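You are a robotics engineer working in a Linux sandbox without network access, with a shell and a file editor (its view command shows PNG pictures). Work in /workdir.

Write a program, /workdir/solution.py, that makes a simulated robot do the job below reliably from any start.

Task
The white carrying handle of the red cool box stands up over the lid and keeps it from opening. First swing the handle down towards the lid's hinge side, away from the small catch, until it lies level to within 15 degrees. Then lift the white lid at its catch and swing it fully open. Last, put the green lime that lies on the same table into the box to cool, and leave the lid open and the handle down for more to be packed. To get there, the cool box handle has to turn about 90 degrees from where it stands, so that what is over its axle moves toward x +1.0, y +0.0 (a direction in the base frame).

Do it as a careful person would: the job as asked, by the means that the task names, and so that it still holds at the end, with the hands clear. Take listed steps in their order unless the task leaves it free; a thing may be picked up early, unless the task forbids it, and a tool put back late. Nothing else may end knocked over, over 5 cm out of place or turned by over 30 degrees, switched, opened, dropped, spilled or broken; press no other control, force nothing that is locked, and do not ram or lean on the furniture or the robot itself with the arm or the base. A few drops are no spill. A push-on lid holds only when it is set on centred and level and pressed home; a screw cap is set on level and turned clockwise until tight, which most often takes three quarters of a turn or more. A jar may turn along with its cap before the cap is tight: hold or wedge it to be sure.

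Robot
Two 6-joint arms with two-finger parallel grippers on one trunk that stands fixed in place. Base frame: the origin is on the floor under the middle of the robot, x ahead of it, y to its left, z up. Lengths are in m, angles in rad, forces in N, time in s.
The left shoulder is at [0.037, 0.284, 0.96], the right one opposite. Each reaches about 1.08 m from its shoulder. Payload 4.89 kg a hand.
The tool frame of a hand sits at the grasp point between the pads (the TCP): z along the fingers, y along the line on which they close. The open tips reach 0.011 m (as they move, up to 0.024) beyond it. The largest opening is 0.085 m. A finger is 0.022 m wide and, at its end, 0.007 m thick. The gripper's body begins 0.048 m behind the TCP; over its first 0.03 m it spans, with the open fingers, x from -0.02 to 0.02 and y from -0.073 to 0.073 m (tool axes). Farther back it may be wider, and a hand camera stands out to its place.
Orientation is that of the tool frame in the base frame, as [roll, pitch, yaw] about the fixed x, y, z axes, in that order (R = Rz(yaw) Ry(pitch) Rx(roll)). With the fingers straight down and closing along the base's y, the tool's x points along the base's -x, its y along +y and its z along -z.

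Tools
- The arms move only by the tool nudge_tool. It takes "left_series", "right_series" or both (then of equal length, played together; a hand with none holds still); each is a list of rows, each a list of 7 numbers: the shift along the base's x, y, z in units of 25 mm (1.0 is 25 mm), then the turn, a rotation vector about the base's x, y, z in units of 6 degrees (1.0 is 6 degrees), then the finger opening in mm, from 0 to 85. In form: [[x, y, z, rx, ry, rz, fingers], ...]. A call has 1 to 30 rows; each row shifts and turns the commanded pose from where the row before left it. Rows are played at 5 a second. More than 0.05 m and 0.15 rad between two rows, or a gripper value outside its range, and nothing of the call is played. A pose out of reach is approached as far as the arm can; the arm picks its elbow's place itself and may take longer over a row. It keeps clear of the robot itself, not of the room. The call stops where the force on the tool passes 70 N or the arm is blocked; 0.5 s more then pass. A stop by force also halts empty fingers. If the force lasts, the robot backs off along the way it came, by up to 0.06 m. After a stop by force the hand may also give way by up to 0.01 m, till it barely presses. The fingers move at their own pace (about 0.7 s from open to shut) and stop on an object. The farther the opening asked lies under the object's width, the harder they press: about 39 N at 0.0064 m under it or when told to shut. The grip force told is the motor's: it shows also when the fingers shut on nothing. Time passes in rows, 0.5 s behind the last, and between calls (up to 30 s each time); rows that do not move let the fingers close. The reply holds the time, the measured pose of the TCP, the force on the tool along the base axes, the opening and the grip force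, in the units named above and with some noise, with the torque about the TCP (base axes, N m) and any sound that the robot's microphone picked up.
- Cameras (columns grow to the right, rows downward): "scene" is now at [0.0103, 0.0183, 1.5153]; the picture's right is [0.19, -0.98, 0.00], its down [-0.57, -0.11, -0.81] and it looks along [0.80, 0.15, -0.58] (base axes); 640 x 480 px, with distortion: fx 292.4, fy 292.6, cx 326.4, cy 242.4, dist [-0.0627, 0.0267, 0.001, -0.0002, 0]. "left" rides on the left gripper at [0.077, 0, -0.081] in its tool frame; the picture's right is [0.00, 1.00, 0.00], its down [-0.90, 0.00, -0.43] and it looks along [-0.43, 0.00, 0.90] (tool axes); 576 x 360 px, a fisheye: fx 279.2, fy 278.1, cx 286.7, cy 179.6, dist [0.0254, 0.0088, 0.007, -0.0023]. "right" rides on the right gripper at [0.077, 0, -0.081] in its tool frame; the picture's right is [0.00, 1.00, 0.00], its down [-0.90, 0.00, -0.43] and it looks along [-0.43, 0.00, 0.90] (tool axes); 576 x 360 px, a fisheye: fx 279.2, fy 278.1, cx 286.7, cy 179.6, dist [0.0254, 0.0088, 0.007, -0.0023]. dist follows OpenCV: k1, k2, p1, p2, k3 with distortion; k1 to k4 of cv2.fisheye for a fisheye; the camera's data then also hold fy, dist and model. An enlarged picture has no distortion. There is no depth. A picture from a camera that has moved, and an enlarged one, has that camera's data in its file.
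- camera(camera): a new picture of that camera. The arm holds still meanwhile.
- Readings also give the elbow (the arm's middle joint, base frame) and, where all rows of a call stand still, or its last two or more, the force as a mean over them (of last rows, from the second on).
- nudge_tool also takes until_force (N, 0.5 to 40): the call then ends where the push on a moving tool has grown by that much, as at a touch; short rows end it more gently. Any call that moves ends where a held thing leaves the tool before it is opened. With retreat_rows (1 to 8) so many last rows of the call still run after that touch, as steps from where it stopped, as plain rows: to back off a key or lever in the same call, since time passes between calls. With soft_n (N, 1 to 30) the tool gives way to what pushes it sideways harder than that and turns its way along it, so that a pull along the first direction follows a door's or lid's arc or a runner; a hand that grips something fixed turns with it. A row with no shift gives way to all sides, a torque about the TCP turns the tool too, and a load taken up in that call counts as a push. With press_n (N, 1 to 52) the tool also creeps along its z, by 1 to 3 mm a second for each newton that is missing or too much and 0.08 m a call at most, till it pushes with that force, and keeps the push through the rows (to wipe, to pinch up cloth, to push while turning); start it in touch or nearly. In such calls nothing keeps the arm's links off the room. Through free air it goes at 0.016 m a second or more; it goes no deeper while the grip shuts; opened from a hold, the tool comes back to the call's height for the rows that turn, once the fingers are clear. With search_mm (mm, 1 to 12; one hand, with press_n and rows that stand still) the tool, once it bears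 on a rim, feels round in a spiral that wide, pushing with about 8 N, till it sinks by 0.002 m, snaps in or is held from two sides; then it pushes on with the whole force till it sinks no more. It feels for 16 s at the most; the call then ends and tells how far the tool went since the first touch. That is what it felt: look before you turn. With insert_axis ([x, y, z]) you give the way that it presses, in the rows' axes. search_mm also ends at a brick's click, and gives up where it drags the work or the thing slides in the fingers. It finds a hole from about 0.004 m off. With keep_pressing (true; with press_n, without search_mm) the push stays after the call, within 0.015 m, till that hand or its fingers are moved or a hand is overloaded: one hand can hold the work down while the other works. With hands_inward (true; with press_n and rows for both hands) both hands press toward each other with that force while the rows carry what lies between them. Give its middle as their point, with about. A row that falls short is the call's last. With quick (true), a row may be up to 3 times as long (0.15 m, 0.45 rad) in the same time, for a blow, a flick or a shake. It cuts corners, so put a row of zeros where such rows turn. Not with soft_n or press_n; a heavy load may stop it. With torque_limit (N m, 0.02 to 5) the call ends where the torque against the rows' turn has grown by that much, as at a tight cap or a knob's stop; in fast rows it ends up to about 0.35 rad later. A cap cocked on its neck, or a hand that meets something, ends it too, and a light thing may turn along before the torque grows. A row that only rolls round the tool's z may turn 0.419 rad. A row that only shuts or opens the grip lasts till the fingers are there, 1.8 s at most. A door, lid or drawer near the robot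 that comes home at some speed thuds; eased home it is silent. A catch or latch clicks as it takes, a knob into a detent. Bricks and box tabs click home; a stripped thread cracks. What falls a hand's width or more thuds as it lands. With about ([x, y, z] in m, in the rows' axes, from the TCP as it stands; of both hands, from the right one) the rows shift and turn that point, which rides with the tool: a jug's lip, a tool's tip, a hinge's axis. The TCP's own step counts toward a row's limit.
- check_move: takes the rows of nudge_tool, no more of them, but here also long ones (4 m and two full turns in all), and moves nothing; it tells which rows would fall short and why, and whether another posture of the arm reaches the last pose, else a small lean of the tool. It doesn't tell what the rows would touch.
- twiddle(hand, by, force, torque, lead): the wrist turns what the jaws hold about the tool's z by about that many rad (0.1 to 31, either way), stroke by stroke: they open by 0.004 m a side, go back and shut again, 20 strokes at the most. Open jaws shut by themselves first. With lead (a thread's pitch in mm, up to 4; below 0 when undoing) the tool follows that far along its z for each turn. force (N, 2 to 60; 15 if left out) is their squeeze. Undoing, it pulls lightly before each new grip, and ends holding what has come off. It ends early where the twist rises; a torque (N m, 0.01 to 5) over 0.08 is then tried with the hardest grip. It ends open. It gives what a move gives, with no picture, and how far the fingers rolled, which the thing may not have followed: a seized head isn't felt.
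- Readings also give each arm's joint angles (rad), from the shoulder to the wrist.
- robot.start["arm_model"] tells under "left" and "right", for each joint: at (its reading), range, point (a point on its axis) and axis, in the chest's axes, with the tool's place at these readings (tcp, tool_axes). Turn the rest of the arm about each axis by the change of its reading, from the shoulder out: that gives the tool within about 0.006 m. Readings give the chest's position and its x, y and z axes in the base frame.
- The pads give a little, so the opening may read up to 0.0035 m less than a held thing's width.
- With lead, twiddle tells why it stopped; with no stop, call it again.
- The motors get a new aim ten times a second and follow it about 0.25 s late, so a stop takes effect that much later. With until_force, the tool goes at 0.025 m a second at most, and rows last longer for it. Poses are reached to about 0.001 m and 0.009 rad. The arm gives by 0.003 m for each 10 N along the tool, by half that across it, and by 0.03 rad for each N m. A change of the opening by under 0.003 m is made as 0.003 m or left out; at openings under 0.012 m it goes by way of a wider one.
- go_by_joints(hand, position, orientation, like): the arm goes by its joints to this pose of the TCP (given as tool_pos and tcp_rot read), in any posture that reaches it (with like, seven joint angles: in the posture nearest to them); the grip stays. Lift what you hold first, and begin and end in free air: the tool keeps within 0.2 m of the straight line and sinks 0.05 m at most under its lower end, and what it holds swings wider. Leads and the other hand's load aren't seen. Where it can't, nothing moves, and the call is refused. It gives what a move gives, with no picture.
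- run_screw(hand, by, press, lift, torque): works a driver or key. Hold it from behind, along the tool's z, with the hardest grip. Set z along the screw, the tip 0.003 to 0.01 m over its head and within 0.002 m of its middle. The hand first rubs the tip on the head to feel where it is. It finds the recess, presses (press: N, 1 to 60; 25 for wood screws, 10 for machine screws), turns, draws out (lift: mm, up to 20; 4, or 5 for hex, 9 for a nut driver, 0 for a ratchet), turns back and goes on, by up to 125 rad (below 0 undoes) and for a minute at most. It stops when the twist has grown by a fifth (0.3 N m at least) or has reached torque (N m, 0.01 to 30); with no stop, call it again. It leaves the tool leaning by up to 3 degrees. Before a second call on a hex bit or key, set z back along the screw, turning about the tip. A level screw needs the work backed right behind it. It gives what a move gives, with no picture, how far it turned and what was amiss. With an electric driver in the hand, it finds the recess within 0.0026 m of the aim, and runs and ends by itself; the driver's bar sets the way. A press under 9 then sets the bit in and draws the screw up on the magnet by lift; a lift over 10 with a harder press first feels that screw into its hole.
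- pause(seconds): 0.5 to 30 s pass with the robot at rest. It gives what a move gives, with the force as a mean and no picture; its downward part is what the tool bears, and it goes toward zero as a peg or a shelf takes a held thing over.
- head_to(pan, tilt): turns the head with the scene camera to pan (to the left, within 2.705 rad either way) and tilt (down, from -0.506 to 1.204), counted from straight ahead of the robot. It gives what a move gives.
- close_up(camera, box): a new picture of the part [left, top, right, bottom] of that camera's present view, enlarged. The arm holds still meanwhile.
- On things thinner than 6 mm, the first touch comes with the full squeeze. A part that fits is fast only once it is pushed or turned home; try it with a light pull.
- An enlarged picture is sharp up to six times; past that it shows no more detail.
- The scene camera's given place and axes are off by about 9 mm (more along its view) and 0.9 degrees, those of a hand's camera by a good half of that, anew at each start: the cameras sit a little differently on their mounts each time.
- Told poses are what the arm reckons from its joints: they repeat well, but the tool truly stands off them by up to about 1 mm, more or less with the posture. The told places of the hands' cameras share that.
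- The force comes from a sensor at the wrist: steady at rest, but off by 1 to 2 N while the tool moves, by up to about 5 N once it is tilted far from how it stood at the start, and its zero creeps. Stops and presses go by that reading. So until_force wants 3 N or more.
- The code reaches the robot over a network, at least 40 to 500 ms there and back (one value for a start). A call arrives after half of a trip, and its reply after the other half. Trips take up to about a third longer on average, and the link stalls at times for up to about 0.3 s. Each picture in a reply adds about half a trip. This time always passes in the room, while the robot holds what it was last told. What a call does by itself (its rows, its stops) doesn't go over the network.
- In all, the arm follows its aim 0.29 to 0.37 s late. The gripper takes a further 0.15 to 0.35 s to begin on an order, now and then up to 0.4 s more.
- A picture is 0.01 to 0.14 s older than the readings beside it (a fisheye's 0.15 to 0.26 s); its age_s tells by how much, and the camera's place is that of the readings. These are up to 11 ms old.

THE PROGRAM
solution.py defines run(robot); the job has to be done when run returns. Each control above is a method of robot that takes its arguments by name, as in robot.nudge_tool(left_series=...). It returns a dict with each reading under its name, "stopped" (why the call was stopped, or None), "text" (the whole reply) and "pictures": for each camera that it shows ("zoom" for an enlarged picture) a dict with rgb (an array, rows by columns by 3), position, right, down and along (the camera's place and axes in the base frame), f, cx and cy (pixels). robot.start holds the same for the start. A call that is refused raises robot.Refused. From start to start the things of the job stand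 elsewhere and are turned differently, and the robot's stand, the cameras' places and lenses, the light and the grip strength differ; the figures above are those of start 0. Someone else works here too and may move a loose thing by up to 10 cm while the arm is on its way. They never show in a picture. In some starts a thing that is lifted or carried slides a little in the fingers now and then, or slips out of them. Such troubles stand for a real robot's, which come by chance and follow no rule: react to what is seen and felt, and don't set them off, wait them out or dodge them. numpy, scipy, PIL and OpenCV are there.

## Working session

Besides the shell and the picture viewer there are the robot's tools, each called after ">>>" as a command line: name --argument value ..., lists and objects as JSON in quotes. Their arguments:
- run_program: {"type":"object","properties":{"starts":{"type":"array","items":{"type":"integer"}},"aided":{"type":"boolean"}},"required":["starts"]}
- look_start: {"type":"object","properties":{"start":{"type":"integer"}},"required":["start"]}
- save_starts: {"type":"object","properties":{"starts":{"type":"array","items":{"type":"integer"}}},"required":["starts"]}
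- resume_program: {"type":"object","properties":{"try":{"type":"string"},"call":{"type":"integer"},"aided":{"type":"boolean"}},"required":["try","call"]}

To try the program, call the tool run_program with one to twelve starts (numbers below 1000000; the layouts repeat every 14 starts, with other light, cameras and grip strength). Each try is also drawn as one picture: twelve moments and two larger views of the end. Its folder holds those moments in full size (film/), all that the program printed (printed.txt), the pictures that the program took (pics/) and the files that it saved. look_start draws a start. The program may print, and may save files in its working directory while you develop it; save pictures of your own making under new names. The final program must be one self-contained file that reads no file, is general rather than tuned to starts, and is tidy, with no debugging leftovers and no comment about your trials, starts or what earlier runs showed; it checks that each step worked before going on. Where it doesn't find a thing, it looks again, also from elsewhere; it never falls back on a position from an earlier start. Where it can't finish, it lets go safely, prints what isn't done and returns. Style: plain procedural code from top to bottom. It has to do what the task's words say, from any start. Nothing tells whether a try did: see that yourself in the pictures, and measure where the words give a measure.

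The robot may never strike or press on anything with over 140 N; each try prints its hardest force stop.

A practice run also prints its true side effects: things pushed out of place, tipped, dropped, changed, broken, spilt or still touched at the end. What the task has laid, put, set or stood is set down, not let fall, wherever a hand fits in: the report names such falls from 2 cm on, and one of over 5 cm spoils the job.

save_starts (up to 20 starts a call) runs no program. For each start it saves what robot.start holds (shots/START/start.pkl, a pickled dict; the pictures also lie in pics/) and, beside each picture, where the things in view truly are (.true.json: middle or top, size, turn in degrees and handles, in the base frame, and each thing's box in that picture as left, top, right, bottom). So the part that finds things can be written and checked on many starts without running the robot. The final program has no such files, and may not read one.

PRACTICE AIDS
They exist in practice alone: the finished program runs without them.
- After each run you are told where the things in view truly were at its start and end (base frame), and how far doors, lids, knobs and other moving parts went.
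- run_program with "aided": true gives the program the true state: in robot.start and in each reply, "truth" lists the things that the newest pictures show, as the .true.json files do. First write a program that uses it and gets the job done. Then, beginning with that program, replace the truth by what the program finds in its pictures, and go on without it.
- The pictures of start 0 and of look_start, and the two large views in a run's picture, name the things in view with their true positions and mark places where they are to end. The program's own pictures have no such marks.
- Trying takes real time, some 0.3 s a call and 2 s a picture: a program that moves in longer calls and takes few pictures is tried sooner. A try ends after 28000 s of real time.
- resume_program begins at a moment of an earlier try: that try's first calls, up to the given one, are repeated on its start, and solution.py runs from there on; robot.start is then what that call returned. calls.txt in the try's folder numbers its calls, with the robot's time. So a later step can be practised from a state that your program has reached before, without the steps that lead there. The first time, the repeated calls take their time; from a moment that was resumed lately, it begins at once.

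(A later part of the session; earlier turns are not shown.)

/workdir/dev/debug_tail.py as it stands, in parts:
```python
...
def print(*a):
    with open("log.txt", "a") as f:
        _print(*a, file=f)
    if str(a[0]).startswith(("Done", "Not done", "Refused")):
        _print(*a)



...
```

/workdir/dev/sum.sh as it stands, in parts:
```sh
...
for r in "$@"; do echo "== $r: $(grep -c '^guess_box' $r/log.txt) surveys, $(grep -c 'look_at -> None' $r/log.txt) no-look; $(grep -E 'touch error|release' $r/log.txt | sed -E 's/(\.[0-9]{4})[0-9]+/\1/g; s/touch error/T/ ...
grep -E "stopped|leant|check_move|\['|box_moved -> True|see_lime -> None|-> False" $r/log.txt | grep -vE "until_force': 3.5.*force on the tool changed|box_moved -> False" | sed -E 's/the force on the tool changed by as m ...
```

```bash
cd /workdir; for r in runs/029_start*; do echo "== $r $(grep FAULT $r/log.txt) surveys $(grep -c '^guess_box' $r/log.txt)"; grep -E "stopped|leant|check_move|\['|box_moved -> True|SLIP|slipped" $r/log.txt | grep -vE "until_force': 3.5.*force on the tool changed" | sed -E "s/\{'cool box.*//; s/the force on the tool changed by as much as was asked.*the /FORCE /; s/, 'hardest press.*//" | cut -c1-200; done
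python3 - <<'EOF'
import glob, re, numpy as np
front, end, catch = [], [], []
for f in sorted(glob.glob('/workdir/runs/0[12]*/log.txt')):
    if int(f.split('/')[3][:3]) < 19: continue
    L = [l for l in open(f) if not l.startswith('   ')]
    k = 0
    for i, l in enumerate(L):
        if l.startswith('guess_box'): k = 0
        if l.startswith('look_at') and i + 1 < len(L) and L[i + 1].startswith('fit_box'):
            k += 1
            (front if k < 3 else end).append((round(float(L[i + 1].split()[2]), 2), f.split('/')[3]))
        if l.startswith('catch_shows'):
            catch.append((l.split()[2], re.findall(r'\d+\.\d', l)[:2], f.split('/')[3]))
print(len(front), sorted(front)[:8]); print(len(end), sorted(end)[:14])
print([c for c in catch if c[0] != 'True'])
print(sorted([(float(c[1][0]), float(c[1][1]), c[2]) for c in catch if len(c[1]) == 2])[:8])
print(sorted([(round(float(c[1][1]) / float(c[1][0]), 2), c[2]) for c in catch if len(c[1]) == 2])[-8:])
EOF
grep -h "look_at -> None" runs/02*/log.txt | wc -l
```

```text
== runs/029_start117 FAULT ('box', 3, [0.02, 0.06, 0, 0.0]) surveys 4
   t 67.0 left rows 19 {'until_force': 8} pos [0.821, 0.2748, 0.9614] F [1.7, -0.2, -0.6] w 0.0853 g 0.0 stopped in row 15 (left hand): FORCE  
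box_moved -> True   
== runs/029_start20014 FAULT ('late alarm',) surveys 4
box_moved -> True   
== runs/029_start84 FAULT ('box', 3, [0.0, 0.08, 0, 0.0]) surveys 4
box_moved -> True   
== runs/029_start86 FAULT ('box', 3, [0.07, 0.04, 0, 0.0]) surveys 4
box_moved -> True   
== runs/029_start96 FAULT ('box', 3, [0.0, 0.05, 0, 0.0]) surveys 4
box_moved -> True   
506 [(0.93, '019_start102'), (0.93, '019_start102'), (0.93, '021_start46'), (0.93, '021_start46'), (0.93, '021_start46'), (0.93, '021_start46'), (0.93, '027_start20010'), (0.94, '019_start102')]
256 [(0.66, '021_start36'), (0.66, '028_start117'), (0.66, '029_start20014'), (0.67, '021_start28'), (0.67, '021_start33'), (0.67, '021_start34'), (0.68, '022_start44'), (0.68, '024_start1018'), (0.68, '027_start20014'), (0.68, '029_start117'), (0.69, '019_start108'), (0.69, '021_start28'), (0.69, '021_start36'), (0.69, '025_start89')]
[]
[(56.5, 5.3, '019_start108'), (69.0, 8.0, '019_start100'), (69.7, 7.2, '021_start28'), (72.8, 7.9, '021_start35'), (73.4, 6.3, '021_start34'), (79.6, 7.8, '021_start36'), (80.4, 23.4, '019_start32'), (82.4, 7.8, '019_start104')]
[(0.11, '021_start35'), (0.11, '021_start40'), (0.12, '019_start100'), (0.12, '019_start103'), (0.13, '021_start29'), (0.29, '019_start32'), (0.36, '021_start46'), (0.46, '019_start102')]
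48
```

```bash
cd /workdir/dev && cat build.sh && wc -l p*.py && cat p1_model.py p2_io.py
```

```text
#!/bin/bash
cd /workdir/dev
cat p[0-9]_*.py > ../solution.py
[ "$1" = final ] || cat debug_tail.py >> ../solution.py
python3 -c "import ast;ast.parse(open('/workdir/solution.py').read())" && wc -l ../solution.py
  211 p1_model.py
  386 p2_io.py
  148 p3_plans.py
  152 p4_steps.py
  129 p5_lime.py
   35 p9_run.py
 1061 total
"""Swing the cool box's handle down, open its lid by the catch and set the lime into the box.

The box's frame has its origin on the table under the box's middle, x from the catch to the
hinge, y along the hinge and z up. A box pose is [x, y, table height, yaw] in the base frame.

All that is known of the scene is kept in the dict `job`. Its "state" is the box's pose followed
by the errors of the three cameras' mounts, and its "spread" is the covariance of that.
"""
import itertools

import cv2
import numpy as np
from scipy.optimize import least_squares
from scipy.spatial.transform import Rotation

X, Y, Z = np.eye(3)
DEG = np.pi / 180
HANDS = ("left", "right")
CAMERAS = ("scene", "left", "right")

# The left arm (the right one is its mirror image), in m and rad.
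SHOULDER = np.array([0.06, 0.42, 0.96])
UPPER_ARM, FOREARM, SIDE_STEP, WRIST_LINK, HAND_LENGTH = 0.425, 0.392, 0.134, 0.1, 0.242
JOINT_LOW = np.array([-2.9, -1.1, 0.25, -1.1, 0.25, -3.0])
JOINT_HIGH = np.array([2.9, 1.9, 2.83, 4.73, 2.88, 3.0])
REST = np.array([-0.3, -0.3, 1.3, 1.0, 1.57, -0.3])

# The hand, and where the parts of an arm begin among the balls that cover it.
HAND_CAMERA = np.array([0.077, 0.0, -0.081])
HAND_CAMERA_AXES = np.array([[0.0, 1.0, 0.0], [-0.9, 0.0, -0.436], [-0.436, 0.0, 0.9]])
FINGER_HALF, FINGER_THICK, WIDE_OPEN = 0.011, 0.007, 0.085
MID_FOREARM, WRIST, GRIPPER, FINGERS = 17, 25, 42, 54

# How far the cameras may sit off their told places and axes; the points an outline needs, and the share that has to fit.
MOUNT_ERROR = np.array([0.004, 0.004, 0.008] + [0.009] * 3 + ([0.003, 0.003, 0.0045] + [0.005] * 3) * 2)
LEAST_OUTLINE, GOOD_FIT = 25, 0.5

# The cool box and the lime.
HALF_DEPTH, HALF_LENGTH, BAND, RIM, FLOOR = 0.128, 0.185, 0.254, 0.288, 0.027
HINGE = np.array([0.130, 0.0, 0.289])
LID_THICK, LID_OPEN = 0.072, 105 * DEG
CATCH_OUT, CATCH_THICK, FORK_WIDE = 0.014, 0.0105, 0.034
AXLE = np.array([0.0, 0.0, 0.238])
BAR_RADIUS, BAR_HALF_WIDTH, BAR_HALF_THICK, LEG_SIDE, HANDLE_DOWN = 0.185, 0.012, 0.005, 0.198, 96 * DEG
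LIME_RADIUS, LIME_LENGTH, LIME_DEPTH, LIME_RELEASE, LIME_GRIP, RIM_GAP = 0.0235, 0.06, 0.008, 0.06, 5.0, 0.004


# ---------------------------------------------------------------- geometry

def dot(a, b):
    return np.sum(a * b, -1)


def unit(v):
    return v / np.maximum(np.linalg.norm(v, axis=-1, keepdims=True), 1e-9)


def turn(axis, angle):
    """Rotation matrices about an axis, for an angle or an array of angles."""
    vectors = np.multiply.outer(angle, axis)
    return Rotation.from_rotvec(vectors.reshape(-1, 3)).as_matrix().reshape(*vectors.shape[:-1], 3, 3)


def apply(frame, vector):
    return (frame @ np.asarray(vector, float)[..., None])[..., 0]


def frame_of(z, x):
    """The tool frame with this z and with its x as near as can be to the given one."""
    z = unit(z)
    x = unit(x - dot(x, z)[..., None] * z)
    return np.stack([x, np.cross(z, x), z], -1)


def to_base(box, points):
    return box[:3] + np.asarray(points, float) @ turn(Z, box[3]).T


def to_box(box, points):
    return (points - box[:3]) @ turn(Z, box[3])


def swung_back(points, pivot, angle):
    """Points of the box's frame as seen from a part that has swung about a pivot."""
    x, y, z = np.moveaxis(points - pivot, -1, 0)
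    c, s = np.cos(angle), np.sin(angle)
    return c * x - s * z, y, s * x + c * z


def corner_distance(a, b):
    return np.hypot(np.maximum(a, 0), np.maximum(b, 0)) + np.minimum(np.maximum(a, b), 0)


def oblong_distance(x, y, half_x, half_y, radius):
    return corner_distance(np.abs(x) - half_x + radius, np.abs(y) - half_y + radius) - radius


def box_distance(box, points, lid, handle):
    """Distance from points to the walls, the lid and the handle."""
    points = to_box(box, points)
    x, y, z = np.moveaxis(points, -1, 0)
    hollow = oblong_distance(x, y, 0.102, 0.156, 0.02) + 0.03 * np.maximum(RIM - z, 0)
    walls = corner_distance(np.maximum(oblong_distance(x, y, HALF_DEPTH, HALF_LENGTH, 0.03), -hollow), z - RIM)
    x, y, z = swung_back(points, HINGE, lid)
    cover = corner_distance(oblong_distance(x + HINGE[0], y, HALF_DEPTH, HALF_LENGTH, 0.03), np.maximum(-z, z - LID_THICK))
    x, y, z = swung_back(points, AXLE, handle)
    bow = np.abs(oblong_distance(z, y, BAR_RADIUS, LEG_SIDE, 0.03)) - BAR_HALF_THICK
    strap = corner_distance(np.maximum(bow, -z - BAR_HALF_WIDTH), np.abs(x) - BAR_HALF_WIDTH)
    return np.minimum(np.minimum(walls, cover), strap)


# ---------------------------------------------------------------- the arms

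def mirror(hand):
    return np.array([1.0, 1.0 if hand == "left" else -1.0, 1.0])


def joints_for(hand, point, frame):
    """Joint angles, elbow up, for tool poses. Out of reach, the elbow's angle comes out as zero."""
    x, z = frame[..., 0] * mirror(hand), frame[..., 2] * mirror(hand)
    wrist = point * mirror(hand) - HAND_LENGTH * z - SHOULDER
    away = np.maximum(np.hypot(wrist[..., 0], wrist[..., 1]), SIDE_STEP)
    heading = np.arctan2(wrist[..., 1], wrist[..., 0]) + np.arcsin(SIDE_STEP / away)
    out = np.stack([np.cos(heading), np.sin(heading), np.zeros_like(heading)], -1)
    side = np.cross(Z, out)
    link = unit(np.cross(z, side))
    far, high = dot(wrist - WRIST_LINK * link, out), dot(wrist - WRIST_LINK * link, Z)
    elbow = np.arccos(np.clip((far**2 + high**2 - UPPER_ARM**2 - FOREARM**2) / (2 * UPPER_ARM * FOREARM), -1, 1))
    shoulder = np.arctan2(far, high) - np.arctan2(FOREARM * np.sin(elbow), UPPER_ARM + FOREARM * np.cos(elbow))
    bend = (shoulder + elbow + np.arctan2(link[..., 2], dot(link, out)) + 1.3) % (2 * np.pi) - 1.3
    swing = np.arccos(np.clip(-dot(z, side), -1, 1))
    roll = np.arctan2(dot(np.cross(link, x), z), -dot(link, x))
    return np.stack([-heading, shoulder, elbow, bend, swing, roll], -1)


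def tip_length(opening):
    return 0.024 - 0.013 * (opening / WIDE_OPEN) ** 2.6


def arm_at(hand, joints, opening=WIDE_OPEN):
    """The tool's pose and balls (centres, radii) that cover the arm; the last two are the fingertips."""
    heading, shoulder, elbow, bend, swing, roll = np.moveaxis(joints[..., None], -2, 0)
    out = np.cos(heading) * X - np.sin(heading) * Y
    side = np.cross(Z, out)
    middle = SHOULDER + UPPER_ARM * (np.sin(shoulder) * out + np.cos(shoulder) * Z)
    end = middle + FOREARM * (np.sin(shoulder + elbow) * out + np.cos(shoulder + elbow) * Z) - 0.007 * side
    link = np.cos(shoulder + elbow - bend) * out - np.sin(shoulder + elbow - bend) * Z
    knee = end - (SIDE_STEP - 0.007) * side
    wrist = knee + WRIST_LINK * link
    z = -np.cos(swing) * side - np.sin(swing) * np.cross(link, side)
    x = -np.cos(roll) * link + np.sin(roll) * np.cross(z, link)
    y = np.cross(z, x)
    tool = wrist + HAND_LENGTH * z
    bones = [(SHOULDER - 0.138 * side, middle - 0.138 * side, 0.065, 7),
             (middle - 0.1 * side, middle - 0.05 * side, 0.06, 2),
             (middle - 0.007 * side, end + 0.024 * (end - middle), 0.061, 16),
             (end, knee, 0.04, 8),
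             (knee - 0.01 * link, wrist, 0.04, 6),
             (wrist - 0.02 * z, tool - 0.105 * z, 0.04, 8)]
    lumps = [(0.092, -0.099, 0.027), (0.06, -0.112, 0.014), (-0.04, -0.09, 0.022), (-0.04, -0.11, 0.022), (0, -0.07, 0.026)]
    pairs = [(0.056, -0.075, 0.018), (opening / 2 + 0.014, -0.032, 0.017), (opening / 2 + 0.002, 0.006, 0.012)]
    balls = [(a + t * (b - a), radius) for a, b, radius, count in bones for t in np.linspace(0, 1, count)]
    balls += [(tool + a * x + b * z, radius) for a, b, radius in lumps]
    balls += [(tool + sign * a * y + b * z, radius) for a, b, radius in pairs for sign in (-1, 1)]
    centres, radii = np.stack([ball[0] for ball in balls], -2), np.array([ball[1] for ball in balls])
    return tool * mirror(hand), frame_of(z * mirror(hand), x * mirror(hand)), centres * mirror(hand), radii


def joints_now(job, hand):
    return np.delete(job["reading"][hand + "_joint angles"], 2)


def pose_now(job, hand):
    reading = job["reading"]
    return np.array(reading[hand + "_tool_pos"]), Rotation.from_euler("xyz", reading[hand + "_tcp_rot"]).as_matrix()


def other(hand):
    return HANDS[hand == "left"]


def gap_between(centres, radii, more_centres, more_radii):
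    squares = dot(centres, centres)[..., :, None] + dot(more_centres, more_centres)[..., None, :]
    squares = squares - 2 * centres @ np.swapaxes(more_centres, -1, -2)
    return np.min(np.sqrt(np.maximum(squares, 0)) - radii[:, None] - more_radii, (-1, -2))


def room(job, hand, joints, opening=WIDE_OPEN, tips=True, lid=None, handle=None):
    """How far an arm stays from the box, the table and the robot. Negative past a joint's limit."""
    _, _, centres, radii = arm_at(hand, joints, opening)
    if not tips:
        centres, radii = centres[..., :-2, :], radii[:-2]
    lid, handle = job["lid"] if lid is None else lid, job["handle"] if handle is None else handle
    _, _, more_centres, more_radii = arm_at(other(hand), joints_now(job, other(hand)))
    neck = np.linspace([-0.093, 0, 0.8], [-0.06, 0, 1.5], 12)
    body = np.r_[more_centres[::3], neck, [[0, 0, 1.52]]], np.r_[more_radii[::3] + 0.03, np.full(12, 0.05), 0.11]
    over_table = centres[..., 2] - radii - job["state"][2]
    gaps = [np.min(box_distance(job["state"][:4], centres, lid, handle) - radii, -1),
            np.min(over_table[..., :GRIPPER], -1) - 0.08,
            np.min(over_table[..., GRIPPER:FINGERS], -1) - 0.01,
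            gap_between(centres[..., 3::2, :], radii[3::2], *body),
            gap_between(centres[..., GRIPPER:, :], radii[GRIPPER:], centres[..., :WRIST:2, :], radii[:WRIST:2]),
            gap_between(centres[..., WRIST:GRIPPER:2, :], radii[WRIST:GRIPPER:2], centres[..., :4, :], radii[:4])]
    limit = np.minimum(joints - JOINT_LOW, JOINT_HIGH - joints).min(-1)
    return np.where(limit < 0, limit - 0.1, np.min(gaps, 0))


def room_along(job, hand, joints, **how):
    """The room at each pose of paths (last axis but one); a jump of a joint counts as no room."""
    jump = np.abs(np.diff(joints, axis=-2, prepend=joints[..., :1, :])).max(-1) > 0.8
    return np.where(jump, -1, room(job, hand, joints, **how))


# ---------------------------------------------------------------- moving

def rows_for(start, points, frames, openings, pace):
    """Rows of nudge_tool that lead through the poses, at most `pace` metres to a row."""
    (point, frame), rows = start, []
    for next_point, next_frame, opening in zip(points, frames, np.broadcast_to(openings, len(points))):
        shift = next_point - point
        spin = Rotation.from_matrix(next_frame @ frame.T).as_rotvec()
        count = int(np.ceil(max(np.linalg.norm(shift) / pace, np.linalg.norm(spin) / (3.3 * pace), 0.1)))
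        rows += [np.r_[shift / count / 0.025, spin / count / (6 * DEG), 1000 * opening].tolist()] * count
        point, frame = next_point, next_frame
    return rows


def follow(job, hand, points, frames, pace=0.02, openings=None, **options):
    """Take the tool through the poses. True if it got to the last one without a stop."""
    openings = job["opening"][hand] if openings is None else openings
    rows = rows_for(pose_now(job, hand), points, frames, openings, pace)
    for first in range(0, len(rows), 30):
        job["reading"] = job["robot"].nudge_tool(**{hand + "_series": rows[first:first + 30]}, **options)
        if job["reading"]["stopped"]:
            return False
    return np.linalg.norm(pose_now(job, hand)[0] - points[-1]) < 0.012


def shift(job, hand, by, pace=0.02, **options):
    point, frame = pose_now(job, hand)
    return follow(job, hand, [point + by], [frame], pace, **options)


def draw_back(job, hand, distance, pace=0.02):
    return shift(job, hand, -distance * pose_now(job, hand)[1][:, 2], pace)


def set_fingers(job, hand, opening):
    job["opening"][hand] = opening
    job["reading"] = job["robot"].nudge_tool(**{hand + "_series": [[0, 0, 0, 0, 0, 0, 1000 * opening]]})
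    settle(job)


def settle(job):
    job["reading"] = job["robot"].pause(seconds=0.5)


def route(job, hand, start, goal):
    """A curve of joint angles through free air that dips no lower than its ends, or None."""
    ends = np.array([start, goal])
    at_ends = room(job, hand, ends)
    wanted = np.full(25, np.clip(at_ends.min() - 0.004, 0.002, 0.04))
    wanted[:5] = min(wanted[0], at_ends[0] - 0.004)
    lowest = min(arm_at(hand, ends)[2][:, MID_FOREARM:, 2].min() - 0.01, job["state"][2] + 0.36)
    t = np.linspace(0, 1, 25)[:, None]
    noise = np.random.default_rng(0).normal(size=(120, 1, 6)) * [1, 1, 1, 1, 1, 0.3]
    for spread in (0.0, 0.3, 0.6, 1.0):
        paths = (1 - t) * start + t * goal + 2 * t * (1 - t) * spread * noise[:120 if spread else 1]
        points, _, centres, _ = arm_at(hand, paths)
        clear = (room(job, hand, paths) > wanted).all(-1) & (centres[..., MID_FOREARM:, 2].min((-1, -2)) > lowest)
        if clear.any():
            length = np.linalg.norm(np.diff(points, axis=1), axis=-1).sum(-1)
            length += 0.1 * np.abs(np.diff(paths, axis=1)).sum((1, 2))
            return paths[clear][np.argmin(length[clear])]
    return None


def in_reach(job, hand, points, frames):
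    """Whether the robot itself finds the way through these poses open."""
    keep = np.unique(np.linspace(0, len(points) - 1, 30).round().astype(int))
    rows = rows_for(pose_now(job, hand), points[keep], frames[keep], WIDE_OPEN, 10.0)
    return "fall short" not in job["robot"].check_move(**{hand + "_series": rows})["text"]


def travel(job, hand, goal, pace=0.04, **options):
    """Move an arm through free air to these joint angles. True if it got there."""
    start = joints_now(job, hand)
    if np.abs(goal - start).max() < 0.01:
        return True
    legs = [route(job, hand, start, goal)]
    if legs[0] is None:
        legs = [route(job, hand, start, REST), route(job, hand, REST, goal)]
    if any(leg is None for leg in legs):
        return False
    joints = np.concatenate([leg[1:] for leg in legs])
    points, frames = arm_at(hand, joints)[:2]
    steps = np.maximum(np.linalg.norm(np.diff(points, axis=0), axis=1), np.abs(np.diff(joints, axis=0)).max(1) / 4)
    keep = np.r_[np.diff(np.cumsum(steps) // (0.8 * pace), prepend=0) > 0, True]
    return in_reach(job, hand, points[keep], frames[keep]) and follow(job, hand, points[keep], frames[keep], pace, **options)


def rest(job, hands=HANDS):
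    return all([travel(job, hand, REST) for hand in hands])


def approach(job, hand, point, frame):
    """Bring a hand up to a pose near the box, slowly enough to stop at a touch. True if it got there."""
    return rest(job, [other(hand)]) and travel(job, hand, joints_for(hand, point, frame), until_force=12)


# ---------------------------------------------------------------- cameras

def take(job, camera, around=None):
    """A new picture; with points given, an enlarged one of what lies round them."""
    if around is None:
        return dict(job["robot"].camera(camera=camera)["pictures"][camera], camera=camera)
    whole = take(job, camera)
    spots = project(job["state"], whole, around)
    size = np.array(whole["rgb"].shape[1::-1])
    low = np.clip(spots.min(0) - 12, 0, size - 40).astype(int)
    high = np.clip(spots.max(0) + 12, low + 39, size - 1).astype(int)
    reply = job["robot"].close_up(camera=camera, box=[*low.tolist(), *high.tolist()])
    return dict(reply["pictures"]["zoom"], camera=camera)


def viewpoint(state, picture):
    """The camera's place and axes (as rows), put right by what is known of its mount."""
    axes = np.array([picture["right"], picture["down"], picture["along"]], float)
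    mount = (state[4:] * MOUNT_ERROR).reshape(3, 6)[CAMERAS.index(picture["camera"])]
    return picture["position"] + mount[:3] @ axes, Rotation.from_rotvec(mount[3:]).as_matrix().T @ axes


def lens(picture):
    """OpenCV's camera model, matrix and distortion for a picture."""
    model = cv2.fisheye if picture.get("model") == "fisheye" else cv2
    matrix = np.array([[picture["f"], 0, picture["cx"]], [0, picture.get("fy", picture["f"]), picture["cy"]], [0, 0, 1.0]])
    return model, matrix, np.array(picture.get("dist", np.zeros(5)), float)


def project(state, picture, points):
    eye, axes = viewpoint(state, picture)
    model, matrix, distortion = lens(picture)
    local = (np.reshape(points, (-1, 1, 3)) - eye) @ axes.T
    local[..., 2] = np.maximum(local[..., 2], 0.01)
    return model.projectPoints(local, np.zeros(3), np.zeros(3), matrix, distortion)[0].reshape(-1, 2)


def sight_lines(picture, spots):
    """Unit directions, in the camera's own axes, of pixels."""
    model, matrix, distortion = lens(picture)
    flat = model.undistortPoints(np.array(spots, float).reshape(-1, 1, 2), matrix, distortion).reshape(-1, 2)
    return unit(np.c_[flat, np.ones(len(flat))])


def behind_arms(job, eye, directions):
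    """Which directions from a camera pass through an arm or close by one."""
    balls = [arm_at(hand, joints_now(job, hand), job["reading"][hand + "_gripper_width"])[2:] for hand in HANDS]
    centres, radii = np.concatenate([b[0] for b in balls]) - eye, np.concatenate([b[1] for b in balls])
    away = np.linalg.norm(centres, axis=1)
    radii = radii + 0.03 * away
    apart = away > radii + 0.01
    return np.any(directions @ centres[apart].T > np.sqrt(away[apart] ** 2 - radii[apart] ** 2), axis=1)


def values_at(job, picture, image, points):
    """An image's values at points of the box's frame; NaN where they are out of view or behind an arm."""
    points = to_base(job["state"], points).reshape(-1, 3)
    columns, rows = project(job["state"], picture, points).astype(np.float32).T
    values = cv2.remap(image.astype(np.float32), columns[None], rows[None], cv2.INTER_LINEAR, borderValue=np.nan)[0]
    eye = viewpoint(job["state"], picture)[0]
    return np.where(behind_arms(job, eye, unit(points - eye)), np.nan, values)


def look_at(job, target, eyes, hands=HANDS, unlike=None):
    """Bring a hand's camera to one of the eyes, facing the target, and return that hand.

    Earlier eyes are preferred. With `unlike`, the picture's right has to point away from that direction.
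    """
    options = []
    for hand in hands:
        along = unit(target - eyes)[:, None]
        right = apply(frame_of(along, Z + 0.1 * X + 0.03 * Y), turn(Z, np.arange(0, 360, 20) * DEG)[..., 0])
        axes = np.stack([right, np.cross(along, right), np.broadcast_to(along, right.shape)], -1)
        frames = axes @ HAND_CAMERA_AXES
        joints = joints_for(hand, eyes[:, None] - apply(frames, HAND_CAMERA), frames)
        cost = np.abs(joints - joints_now(job, hand)) @ [1, 1, 1, 0.5, 0.5, 0.2] + 0.15 * np.arange(len(eyes))[:, None]
        good = room(job, hand, joints) > 0.04
        if unlike is not None:
            good &= right @ unlike < -0.6
        options += [(value, hand, goal) for value, goal in zip(cost[good], joints[good])]
    for _, hand, goal in sorted(options, key=lambda option: option[0])[:40:4]:
        if rest(job, [other(hand)]) and travel(job, hand, goal):
            settle(job)
            return hand
    return None


def eyes_round(job, target, heading, distance, rises):
    """Base-frame camera places round a point of the box's frame, the ones nearest the heading first."""
    return to_base(job["state"], [target + distance * turn(Z, heading + aside * DEG) @ turn(Y, -rise * DEG) @ X
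                                  for aside in (0, -18, 18, -36, 36) for rise in rises])


# ---------------------------------------------------------------- seeing the box

def channels(picture, blur=0.7):
    return np.moveaxis(cv2.GaussianBlur(picture["rgb"].astype(np.float32), (0, 0), blur), -1, 0)


def outlines(mask):
    return cv2.findContours(mask, cv2.RETR_EXTERNAL, cv2.CHAIN_APPROX_NONE)[0]


def red_mask(picture):
    r, g, b = channels(picture)
    return ((r - np.maximum(g, b) - 0.7 * np.abs(g - b)) / (r + 25) > 0.33).astype(np.uint8)


def red_outline(job, picture):
    """Sight lines along the outline of the box's red body, where no arm is in the way."""
    square = np.ones((5, 5), np.uint8)
    red = cv2.morphologyEx(red_mask(picture), cv2.MORPH_OPEN, square)
    labels, thickness = cv2.connectedComponents(red)[1], cv2.distanceTransform(red, cv2.DIST_L2, 3)
    body = np.isin(labels, np.unique(labels[thickness > max(0.35 * thickness.max(), 7)])).astype(np.uint8)
    r, g, b = channels(picture)
    colour, core = r - (g + b) / 2, cv2.erode(body, square).astype(np.float32)
    level = cv2.GaussianBlur(colour * core, (0, 0), 4) / (cv2.GaussianBlur(core, (0, 0), 4) + 1e-6)
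    excess = np.where(cv2.dilate(body, square) > 0, colour - np.maximum(level, 30) / 2, -30).astype(np.float32)
    fine = (cv2.resize(excess, None, fx=3, fy=3) > 0).astype(np.uint8)
    loops = [loop[:, 0] for loop in outlines(fine) if len(loop) > 150]
    if not loops:
        return np.zeros((0, 3))
    spots = (np.concatenate(loops) - 1) / 3
    spots = spots[::1 + len(spots) // 160]
    lines = sight_lines(picture, spots)
    eye, axes = viewpoint(job["state"], picture)
    inside = np.all((spots > 4) & (spots < np.array(body.shape[::-1]) - 5), axis=1) & (lines[:, 2] > 0.5)
    return lines[inside & ~behind_arms(job, eye, lines @ axes)]


def ring(half_x, half_y, radius, z):
    """Points on the corners of a level oblong with rounded corners."""
    t = np.linspace(0, np.pi / 2, 6)
    x, y = half_x - radius + radius * np.cos(t), half_y - radius + radius * np.sin(t)
    return np.concatenate([np.c_[a * x, b * y, np.full(6, z)] for a in (-1, 1) for b in (-1, 1)])


RED_BODY = np.r_[ring(0.1212, 0.1776, 0.034, 0.0035), ring(0.128, 0.1837, 0.036, BAND)]
WHITE_BAND = np.r_[ring(0.1294, 0.1862, 0.035, BAND), ring(0.1294, 0.1862, 0.035, RIM)]


def outside_hull(spots, corners):
    hull = corners[cv2.convexHull(corners.astype(np.float32), returnPoints=False)[:, 0]]
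    normals = unit(np.roll(hull, -1, 0) - hull)[:, ::-1] * [1, -1]
    return np.max(spots @ normals.T - dot(hull, normals), axis=1)


def misfit(state, picture, lines):
    """By how many pixels the sight lines miss the outline that the box would show."""
    eye, axes = viewpoint(state, picture)
    facing = frame_of(state[:3] + 0.2 * Z - eye, Z + 0.1 * X + 0.03 * Y)
    rays = lines @ axes @ facing, (to_base(state, RED_BODY) - eye) @ facing, (to_base(state, WHITE_BAND) - eye) @ facing
    seen, body, band = (ray[:, :2] / np.maximum(ray[:, 2:], 0.02) for ray in rays)
    return 290 * np.maximum(rays[0][:, 2], 0.3) * np.maximum(outside_hull(seen, body), -outside_hull(seen, band))


def robust(misses, scale):
    return scale * np.sign(misses) * np.sqrt(np.log1p((misses / scale) ** 2))


def fit_box(job, pictures, slack=0.0):
    """Update the box's pose and the cameras' mounts. The box may have moved by about `slack` metres.

    Returns the share of the outline that fits, zero if too little is in view. A poor fit changes nothing.
    """
    views = [(picture, red_outline(job, picture)) for picture in pictures]
    views = [view for view in views if len(view[1]) > LEAST_OUTLINE]
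    if not views:
        return 0.0
    prior = job["state"]
    root = np.linalg.cholesky(job["spread"] + np.diag(np.r_[slack, slack, 0, 4 * slack, np.zeros(18)] ** 2))

    def misses(step):
        return np.concatenate([misfit(prior + root @ step, *view) for view in views])

    step = np.zeros(22)
    for scale in (8.0, 1.0):
        fit = least_squares(lambda step: np.r_[step, robust(misses(step), scale) / (1.0 + scale)], step, max_nfev=25)
        step = fit.x
    share = np.mean(np.abs(misses(step)) < 2)
    if share > GOOD_FIT:
        job["state"], job["spread"] = prior + root @ step, root @ np.linalg.inv(fit.jac.T @ fit.jac) @ root.T
    return share


def guess_box(job, picture):
    """Place the box by one picture alone, trying every yaw. True if the outline fits."""
    lines = red_outline(job, picture)[::2]
    if len(lines) < LEAST_OUTLINE:
        return False
    eye, axes = viewpoint(job["state"], picture)
    middle = unit(lines.mean(0))
    wall = eye + 0.15 / np.sqrt(np.mean(1 - (lines @ middle) ** 2)) * middle @ axes

    def misses(box):
        return misfit(np.r_[box, job["state"][4:]], picture, lines)

    fits = []
    for yaw, farther in itertools.product(np.arange(0, 180, 20) * DEG, (0.0, 0.15)):
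        box = np.r_[wall + farther * unit(wall - eye) + 0.14 * unit((wall - eye) * [1, 1, 0]) - 0.13 * Z, yaw]
        for scale in (20.0, 2.0):
            fit = least_squares(lambda box: robust(misses(box), scale), box, x_scale=[0.01, 0.01, 0.01, 0.05], max_nfev=15)
            box = fit.x
        fits.append((fit.cost, box))
    box = min(fits, key=lambda fit: fit[0])[1]
    if np.mean(np.abs(misses(box)) < 2) < 0.65:
        return False
    unknown = [0, 1, 3] if job["spread"][2, 2] < 0.01**2 else [0, 1, 2, 3]
    job["state"][unknown] = box[unknown]
    job["spread"][unknown], job["spread"][:, unknown] = 0, 0
    job["spread"][unknown, unknown] = np.array([0.05, 0.05, 0.05, 0.2])[unknown] ** 2
    return True


def catch_shows(job, camera):
    """Whether the catch hides the middle of the dark seam under the lid on the box's -x side."""
    y, z = np.meshgrid(np.arange(-0.09, 0.091, 0.002), RIM + np.arange(-0.012, 0.0121, 0.0004))
    strip = np.stack([np.full_like(y, -HALF_DEPTH), y, z], -1)
    picture = take(job, camera, around=to_base(job["state"], strip))
    grey = values_at(job, picture, picture["rgb"].mean(-1), strip).reshape(y.shape)
    darkness = np.max(np.minimum(grey[:-12], grey[12:]) - grey[6:-6], axis=0)
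    middle, sides = darkness[np.abs(y[0]) < 0.024], darkness[np.abs(y[0]) > 0.046]
    if np.isnan(middle).mean() > 0.5 or np.isnan(sides).mean() > 0.7:
        return False
    return np.nanmedian(sides) > 8 and np.nanmedian(middle) < 0.75 * np.nanmedian(sides)


def handle_lies_level(job, picture):
    """Whether the handle's white leg lies level across the red wall on the hinge's side, and there alone."""
    side = np.sign(to_box(job["state"], picture["position"])[1])
    leg = np.linspace([0, side * LEG_SIDE, 0.05], [0, side * LEG_SIDE, 0.095], 12)
    red = red_mask(picture)
    back, front = (values_at(job, picture, red, AXLE + leg @ turn(Y, angle).T) for angle in (HANDLE_DOWN, -HANDLE_DOWN))
    return np.sum(back < 0.5) > 3 + 3 * np.sum(back > 0.5) and np.sum(front > 0.5) > np.sum(front < 0.5)


def rim_shows(job, picture):
    """Whether the red rim, which the lid covers when it is down, is in view."""
    corners = ring(0.117, 0.174, 0.028, RIM)
    flips = [1, -1, 1], [-1, 1, 1]
    rim = np.concatenate([(1 - t) * corners + t * corners * flip for flip in flips for t in (0.1, 0.3)])
    rim = rim[np.abs(oblong_distance(rim[:, 0], rim[:, 1], 0.117, 0.174, 0.028)) < 0.003]
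    red = values_at(job, picture, cv2.dilate(red_mask(picture), np.ones((5, 5), np.uint8)), rim)
    return np.sum(red > 0.5) > max(8, np.sum(red <= 0.5))


# ---------------------------------------------------------------- seeing the lime

def lime_like(job, picture, loop, height):
    """How unlike a lime an outline is for a thing at this height, with its middle and its long axis' heading."""
    eye, axes = viewpoint(job["state"], picture)
    lines = sight_lines(picture, loop) @ axes
    facing = frame_of(lines.mean(0), X + 0.1 * Y)
    local = lines @ facing
    flat = (local[:, :2] / local[:, 2:]).astype(np.float32)
    hull = cv2.convexHull(flat)
    if len(hull) < 5:
        return np.inf, None, None
    (x, y), widths, angle = cv2.fitEllipse(hull * 1000)
    line = unit(facing @ [x / 1000, y / 1000, 1])
    if line[2] > -0.2:
        return np.inf, None, None
    away = (height - eye[2]) / line[2]
    width, length = np.sort(widths) / 1000 * away
    filled = cv2.contourArea(flat) * away**2 / max(np.pi / 4 * width * length, 1e-9)
    off_size = abs(width - 2 * LIME_RADIUS) + max(length - LIME_LENGTH, 2 * LIME_RADIUS - length, 0)
    axis = facing @ [-np.sin(angle * DEG), np.cos(angle * DEG), 0]
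    axis = axis - line * axis[2] / line[2]
    return off_size / 0.012 + abs(filled - 1) / 0.2, eye + away * line, np.arctan2(axis[1], axis[0])


def see_lime(job, picture, height, near=None):
    """The middle and the heading of a lime-sized, round, yellow-green thing at this height, or None."""
    smooth = cv2.GaussianBlur(picture["rgb"], (0, 0), 1.0)
    hue, saturation, value = np.moveaxis(cv2.cvtColor(smooth, cv2.COLOR_RGB2HSV), -1, 0)
    found = []
    for least in (90, 115, 140):
        mask = ((hue > 24) & (hue < 50) & (saturation > least) & (value > 45)).astype(np.uint8)
        mask = cv2.morphologyEx(mask, cv2.MORPH_OPEN, np.ones((5, 5), np.uint8))
        for loop in outlines(mask):
            if cv2.contourArea(loop) < 50:
                continue
            odd, middle, heading = lime_like(job, picture, loop, height)
            if odd < 1.3 and np.hypot(*middle[:2]) < 1.25 and (near is None or np.linalg.norm(middle - near) < 0.15):
                inner = cv2.drawContours(np.zeros_like(mask), [loop], -1, 1, -1) > 0
                found.append((odd - np.median(saturation[inner]) / 40 + least / 100, middle, heading))
    return min(found, key=lambda thing: thing[0])[1:] if found else None
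```

```bash
cd /workdir/dev && cat p3_plans.py p4_steps.py
```

```text
# ---------------------------------------------------------------- the handle

def handle_path(along, finger, twist, last_twist, tilt):
    """Tool poses in the box's frame that take the handle down.

    The open hand leans, so that one finger is low and one is high, and comes down astride the bar.
    The high finger tips the bar onto the low one and swings across it. The low finger then lowers
    the bar, which leaves nothing between the bar and the lid's corner.
    """
    # Each step: the handle's angle, the share of the twist, the low tip's depth past the bar and its gap behind it.
    steps = [(0, 1, -0.045, 0.010), (0, 1, 0.044, 0.010), (8, 1, 0.043, 0.005), (19, 1, 0.035, 0),
             (22, 1, 0.014, 0), (23, 0.5, 0.014, 0)]
    steps += [(bar, 0, np.interp(bar, [45, 75], [0.014, 0.022]), np.interp(bar, [60, 85], [0, 0.004]))
              for bar in np.linspace(25, 97, 13)]
    steps += [(97, 0, 0.022, 0.012), (97, 0, -0.04, 0.012)]
    bar, twisted, depth, behind = np.array(steps, float).T
    bar = bar * DEG
    lean = turn(Y, tilt * np.clip((bar / DEG - 35) / 62, 0, 1))
    frames = lean @ turn(Z, last_twist + twisted * (twist - last_twist)) @ frame_of(-Z, X) @ turn(X, finger * 21 * DEG)
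    corner = AXLE + along * Y + apply(turn(Y, bar), [BAR_HALF_WIDTH, 0, BAR_RADIUS + BAR_HALF_THICK])
    spread = np.abs(lean[:, None, :, 0] @ frames)[:, 0] @ [FINGER_HALF, FINGER_THICK / 2, 0]
    tip = corner + (behind + spread)[:, None] * lean[..., 0] - depth[:, None] * lean[..., 2]
    return tip - apply(frames, [0, finger * (WIDE_OPEN + FINGER_THICK) / 2, tip_length(WIDE_OPEN)]), frames


def handle_plans(job):
    """Ways to lower the handle that are in reach and clear of everything, the best first."""
    box, plans = job["state"][:4], []
    for hand, along, finger, last, tilt in itertools.product(
            HANDS, (0.0, -0.05, 0.05, -0.1, 0.1), (-1, 1), (0, 12, 24), (32, 24, 16, 8, 0)):
        points, frames = handle_path(along, finger, finger * 48 * DEG, -finger * last * DEG, tilt * DEG)
        points, frames = to_base(box, points), turn(Z, box[3]) @ frames
        joints = joints_for(hand, points, frames)
        if joints[:, 2].min() > JOINT_LOW[2]:
            gap = room_along(job, hand, joints, tips=False, handle=np.pi).min()
            if gap > 0.008:
                merit = tilt - 3500 * along**2 - 0.2 * last + 500 * min(gap, 0.025) + 10 * min(joints[:, 2].min(), 0.7)
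                plans.append((merit, hand, points, frames))
    return [plan[1:] for plan in sorted(plans, key=lambda plan: -plan[0])]


# ---------------------------------------------------------------- the lid

def fork_pose(camera_side, yaw, pitch, opening, corner):
    """Tool poses in the box's frame for fingers one above the other, by the upper tip's leading corner."""
    frames = turn(Y, pitch) @ turn(Z, yaw) @ frame_of(X, camera_side * Y)
    edge = -camera_side * np.sign(yaw) * FINGER_HALF
    reach = np.stack(np.broadcast_arrays(edge, camera_side * opening / 2, tip_length(opening)), -1)
    return corner - apply(frames, reach), frames


def lid_path(camera_side, yaw, first_pitch, last_pitch, last_angle):
    """Tool poses in the box's frame, openings and the lid's angles, for a swing with the catch between the fingers.

    The lower finger lifts the catch; past the balance the upper one holds it back.
    """
    lid = np.linspace(0, last_angle, 23)
    pitch = first_pitch + (last_pitch - first_pitch) * lid / LID_OPEN
    lag = lid - pitch
    opening = np.interp(lag, [0, 55 * DEG], [0.020, 0.046])
    out = 0.002 + FINGER_THICK * np.maximum(-np.sin(lag), 0)
    up = CATCH_THICK + (CATCH_OUT - out) * np.tan(np.clip(lag, 0, 60 * DEG)) + 0.004
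    corner = HINGE + apply(turn(Y, lid), np.c_[-HINGE[0] - HALF_DEPTH - out, np.zeros_like(lid), up])
    return *fork_pose(camera_side, yaw, pitch, opening, corner), opening, lid


def lid_plans(job):
    """Ways to open the lid that are in reach and clear of everything, the best first."""
    box, plans = job["state"][:4], []
    for hand, side, yaw, first, last in itertools.product(
            HANDS, (-1, 1), (0, -15, 15, -30, 30, -45, 45), (2, 8, 14), (70, 60, 50, 40, 30)):
        for end in (106, 100, 95, 90, 85):
            way = side, yaw * DEG, first * DEG, last * DEG, end * DEG
            points, frames, _, lid = lid_path(*way)
            points = np.r_[points[:1] - 0.05 * frames[0, :, 2], points, points[-1:] - 0.04 * frames[-1, :, 2]]
            joints = joints_for(hand, to_base(box, points), turn(Z, box[3]) @ np.r_[frames[:1], frames, frames[-1:]])
            if joints[:, 2].min() > JOINT_LOW[2]:
                gap = room_along(job, hand, joints, opening=0.045, tips=False, lid=np.r_[0, lid, lid[-1]][:, None]).min()
                if gap > 0.008:
                    merit = 2 * end + 0.5 * min(last, 60) - 0.3 * abs(yaw) - first
                    plans.append((merit + 500 * min(gap, 0.02) + 10 * min(joints[:, 2].min(), 0.7), hand, way))
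                break
    return [plan[1:] for plan in sorted(plans, key=lambda plan: -plan[0])]


# ---------------------------------------------------------------- the lime

def grasp_plans(job, hand, middle, heading):
    """Merits and tool poses for grasps across the lime that have a clear way in along the fingers, the best first."""
    choices = np.array(list(itertools.product(
        (0, 180), (0, -15, 15, -30, 30, -60, 60, 90), np.arange(-48, 49, 12), (0, -12, 12))))
    flip, askew, pitch, lean = choices.T * DEG
    frames = turn(Z, heading + flip + askew) @ frame_of(-Z, X) @ turn(Y, pitch) @ turn(X, lean)
    points = middle - LIME_DEPTH * frames[..., 2]
    way_in = points[:, None] - np.array([0.14, 0.07, 0.0])[:, None] * frames[:, None, :, 2]
    joints = joints_for(hand, way_in, frames[:, None])
    gaps = room_along(job, hand, joints).min(-1)
    effort = np.abs(joints[:, 0] - joints_now(job, hand)).sum(-1) + 20 * np.maximum(0.6 - joints[..., 2].min(-1), 0)
    merits = 600 * np.minimum(gaps, 0.03) - np.abs(choices) @ [0, 0.4, 0.15, 0.4] - 2 * effort
    return [(merits[k], points[k], frames[k]) for k in np.argsort(-merits) if gaps[k] > 0.008]


def carrying_pose(box, stance):
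    """Tool poses for stances: the lime's place in the box's frame, then two leans and the roll of the tool."""
    lean_x, lean_y, roll = np.moveaxis(stance[..., 3:], -1, 0)
    frames = turn(X, lean_x) @ turn(Y, lean_y) @ turn(Z, roll) @ frame_of(-Z, X)
    return to_base(box, stance[..., :3]) - LIME_DEPTH * frames[..., 2], frames


def best_stance(job, hand, usual, spread, merit_of, rounds):
    """Search round a stance for the best one over the box's floor. Returns its merit, the stance and its room."""
    random, middle, width = np.random.default_rng(0), usual, np.array(spread)
    for _ in range(rounds):
        stances = middle + width * random.normal(size=(160, 6))
        stances[:, :3] = np.clip(stances[:, :3], [-0.07, -0.12, FLOOR + LIME_RADIUS - 0.005], [0.07, 0.12, 1])
        joints = joints_for(hand, *carrying_pose(job["state"][:4], stances))
        gaps = room(job, hand, joints, LIME_RELEASE)
        merits = merit_of(stances, gaps) + 0.02 * np.minimum(joints[:, 2], 0.5)
        best = np.argsort(-merits)[:16]
        middle, width = stances[best].mean(0), 0.35 * width + 0.8 * stances[best].std(0)
    return merits[best[0]], stances[best[0]], gaps[best[0]]


def lowering_plan(job, hand):
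    """Tool poses from over the open box down to its floor, or as near to it as the arm clears the rim; or None.

    The box is about as deep as the hand is long, so the way is built level by level from the bottom up.
    """
    def deep(stances, gaps):
        return 4 * np.minimum(gaps - RIM_GAP, 0) + 0.3 * np.minimum(gaps, 0.02) - stances[:, 2]

    def roomy(stances, gaps):
        return np.minimum(gaps, 0.03) - 0.001 * np.sum(((stances - way[-1]) / (step + [0, 0, 1, 0, 0, 0])) ** 2, -1)

    step = np.array([0.008, 0.008, 0, 0.04, 0.04, 0.06])
    guesses = [np.array([-0.03, y, 0.07, lean, 0.2, roll * DEG])
               for (y, lean), roll in itertools.product(((0.02, -0.25), (-0.07, 0.0), (0.02, 0.25)), (0, 120, 240))]
    bottoms = [best_stance(job, hand, guess, [0.03, 0.04, 0.02, 0.15, 0.15, 0.8], deep, 16) for guess in guesses]
    for _, bottom, gap in sorted(bottoms, key=lambda found: -found[0])[:4]:
        way, gaps = [bottom], [gap]
        for height in np.r_[np.arange(bottom[2] + 0.02, RIM + 0.06, 0.02), RIM + 0.08]:
            _, stance, gap = best_stance(job, hand, np.r_[way[-1][:2], height, way[-1][3:]], step, roomy, 5)
            way, gaps = way + [stance], gaps + [gap]
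        if min(gaps) > RIM_GAP - 0.001 and bottom[2] < FLOOR + LIME_RADIUS + 0.035:
            return carrying_pose(job["state"][:4], np.array(way[::-1]))
    return None


# ---------------------------------------------------------------- the box's steps

def find_box(job):
    """Place the box roughly, turning the head until it shows. Its x stays on the side where it was."""
    pan, tilt = job["robot"].start["head pan, tilt"]
    ahead = job["state"][3]
    for aside, down in ((0, 0), (0, 0.3), (0.6, 0.1), (-0.6, 0.1), (1.2, 0.1), (-1.2, 0.1)):
        job["reading"] = job["robot"].head_to(pan=pan + aside, tilt=min(tilt + down, 1.2))
        picture = take(job, "scene")
        if guess_box(job, picture):
            job["state"][3] = ahead + (job["state"][3] - ahead + np.pi / 2) % np.pi - np.pi / 2
            fit_box(job, [picture] + [take(job, hand) for hand in HANDS])
            return True
    return False


def view_side(job, heading, distance, hands=HANDS, unlike=None):
    """A hand camera's picture of the box's side that faces this heading in its frame, or None."""
    wall = turn(Z, heading) @ X * [HALF_DEPTH, HALF_LENGTH, 0] + 0.21 * Z
    eyes = eyes_round(job, wall, heading, distance, (35, 45, 25, 55))
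    hand = look_at(job, to_base(job["state"], wall), eyes, hands, unlike)
    return hand and take(job, hand)


def view_ends(job, hands=HANDS):
    """Pictures of the box's ends, one at a time, the robot's right one first."""
    headings = sorted((-np.pi / 2, np.pi / 2), key=lambda heading: np.sin(heading + job["state"][3]))
    for heading, hand in itertools.product(headings, hands):
        picture = view_side(job, heading, 0.27, [hand])
        if picture:
            yield picture


def survey(job):
    """Measure the box from the side that has the catch and from an end.

    One hand's camera takes all the views, the first one both ways up, so that its mount's error cancels.
    """
    if not (find_box(job) and rest(job)):
        return False
    for _ in range(2):
        hands, unlike = HANDS, None
        for slack in (0.01, 0.0):
            front = view_side(job, np.pi, 0.32, hands, unlike)
            if front:
                if fit_box(job, [front, take(job, "scene")], slack) <= GOOD_FIT:
                    return False
                job["catch known"] = job["catch known"] or catch_shows(job, front["camera"])
                hands, unlike = [front["camera"]], np.array(front["right"])
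        if job["catch known"]:
            end = next(view_ends(job, hands), None)
            return not end or fit_box(job, [end]) > GOOD_FIT
        job["state"][3] += np.pi
    return False


def box_moved(job, hand):
    """Whether the head's and the idle hand's cameras show the box elsewhere than it was measured.

    These views are often partly hidden, so a place that was doubted and then measured again is trusted.
    """
    if np.linalg.norm(job["state"][:2] - job["doubted"]) < 0.005:
        return False
    pictures = [take(job, "scene"), take(job, other(hand))]
    if not any(len(red_outline(job, picture)) > LEAST_OUTLINE for picture in pictures):
        return False
    here, elsewhere = (fit_box(dict(job), pictures, slack) for slack in (0.0, 0.05))
    moved = here < 0.3 or elsewhere > here + 0.15
    if moved:
        job["doubted"] = job["state"][:2].copy()
    return moved


def handle_is_down(job):
    job["handle"] = HANDLE_DOWN if any(handle_lies_level(job, picture) for picture in view_ends(job)) else 0.0
    return job["handle"] == HANDLE_DOWN


def lower_handle(job, attempt):
    """Tip the handle over toward the hinge, let it down on a finger and see that it lies level."""
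    if attempt and handle_is_down(job):
        return True
    for hand, points, frames in handle_plans(job)[attempt:][:12:2]:
        if rest(job) and approach(job, hand, points[0], frames[0]) and in_reach(job, hand, points, frames):
            if box_moved(job, hand):
                return False
            if not follow(job, hand, points, frames, until_force=8):
                draw_back(job, hand, 0.07)
            return rest(job) and handle_is_down(job)
        if job["reading"]["stopped"]:
            break
    return False


def feel_catch(job, hand, way):
    """Touch the lid's front and then the catch's top, and put the box's pose right by that. False if one is missed."""
    ahead = turn(Z, job["state"][3]) @ X
    point, frame = fork_pose(*way[:3], FORK_WIDE, [-HALF_DEPTH - 0.002, 0, HINGE[2] + CATCH_THICK])
    touching, frame = to_base(job["state"], point), turn(Z, job["state"][3]) @ frame
    if not follow(job, hand, [touching - 0.008 * ahead + 0.009 * Z], [frame], 0.01, until_force=5):
        return False
    if shift(job, hand, 0.024 * ahead, 0.002, until_force=3.5):
        return False
    shift(job, hand, -0.002 * ahead)
    if shift(job, hand, -0.022 * Z, 0.002, until_force=3.5):
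        return False
    error = pose_now(job, hand)[0] - touching
    job["state"][:3] += (error @ ahead) * ahead + error[2] * Z
    job["spread"][2], job["spread"][:, 2] = 0, 0
    job["spread"][2, 2] = 0.0005**2
    return True


def swing_lid(job, hand, way):
    """Swing the lid open with the catch between the fingers. If it resists, ease it shut again."""
    points, frames, openings, _ = lid_path(*way)
    points, frames = to_base(job["state"], points), turn(Z, job["state"][3]) @ frames
    if follow(job, hand, points, frames, openings=openings, until_force=14):
        job["lid"], job["opening"][hand] = LID_OPEN, openings[-1]
    else:
        back = slice(np.argmin(np.linalg.norm(points - pose_now(job, hand)[0], axis=1)), None, -1)
        follow(job, hand, points[back], frames[back], openings=openings[back], until_force=25)


def lid_is_open(job):
    job["lid"] = LID_OPEN if any(rim_shows(job, take(job, camera)) for camera in CAMERAS) else 0.0
    return job["lid"] == LID_OPEN


def open_lid(job, attempt):
    """Open the lid by its catch and see that it stays open."""
    if attempt and lid_is_open(job):
        return True
    for hand, way in lid_plans(job)[attempt:][:24:4]:
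        points, frames = lid_path(*way)[:2]
        points, frames = to_base(job["state"], points), turn(Z, job["state"][3]) @ frames
        before = points[0] - 0.05 * frames[0, :, 2]
        if rest(job) and approach(job, hand, before, frames[0]) and in_reach(job, hand, points, frames):
            if box_moved(job, hand):
                return False
            set_fingers(job, hand, FORK_WIDE)
            if feel_catch(job, hand, way):
                swing_lid(job, hand, way)
            draw_back(job, hand, 0.045)
            rest(job)
            set_fingers(job, hand, WIDE_OPEN)
            return lid_is_open(job)
        if job["reading"]["stopped"]:
            break
    return False
```

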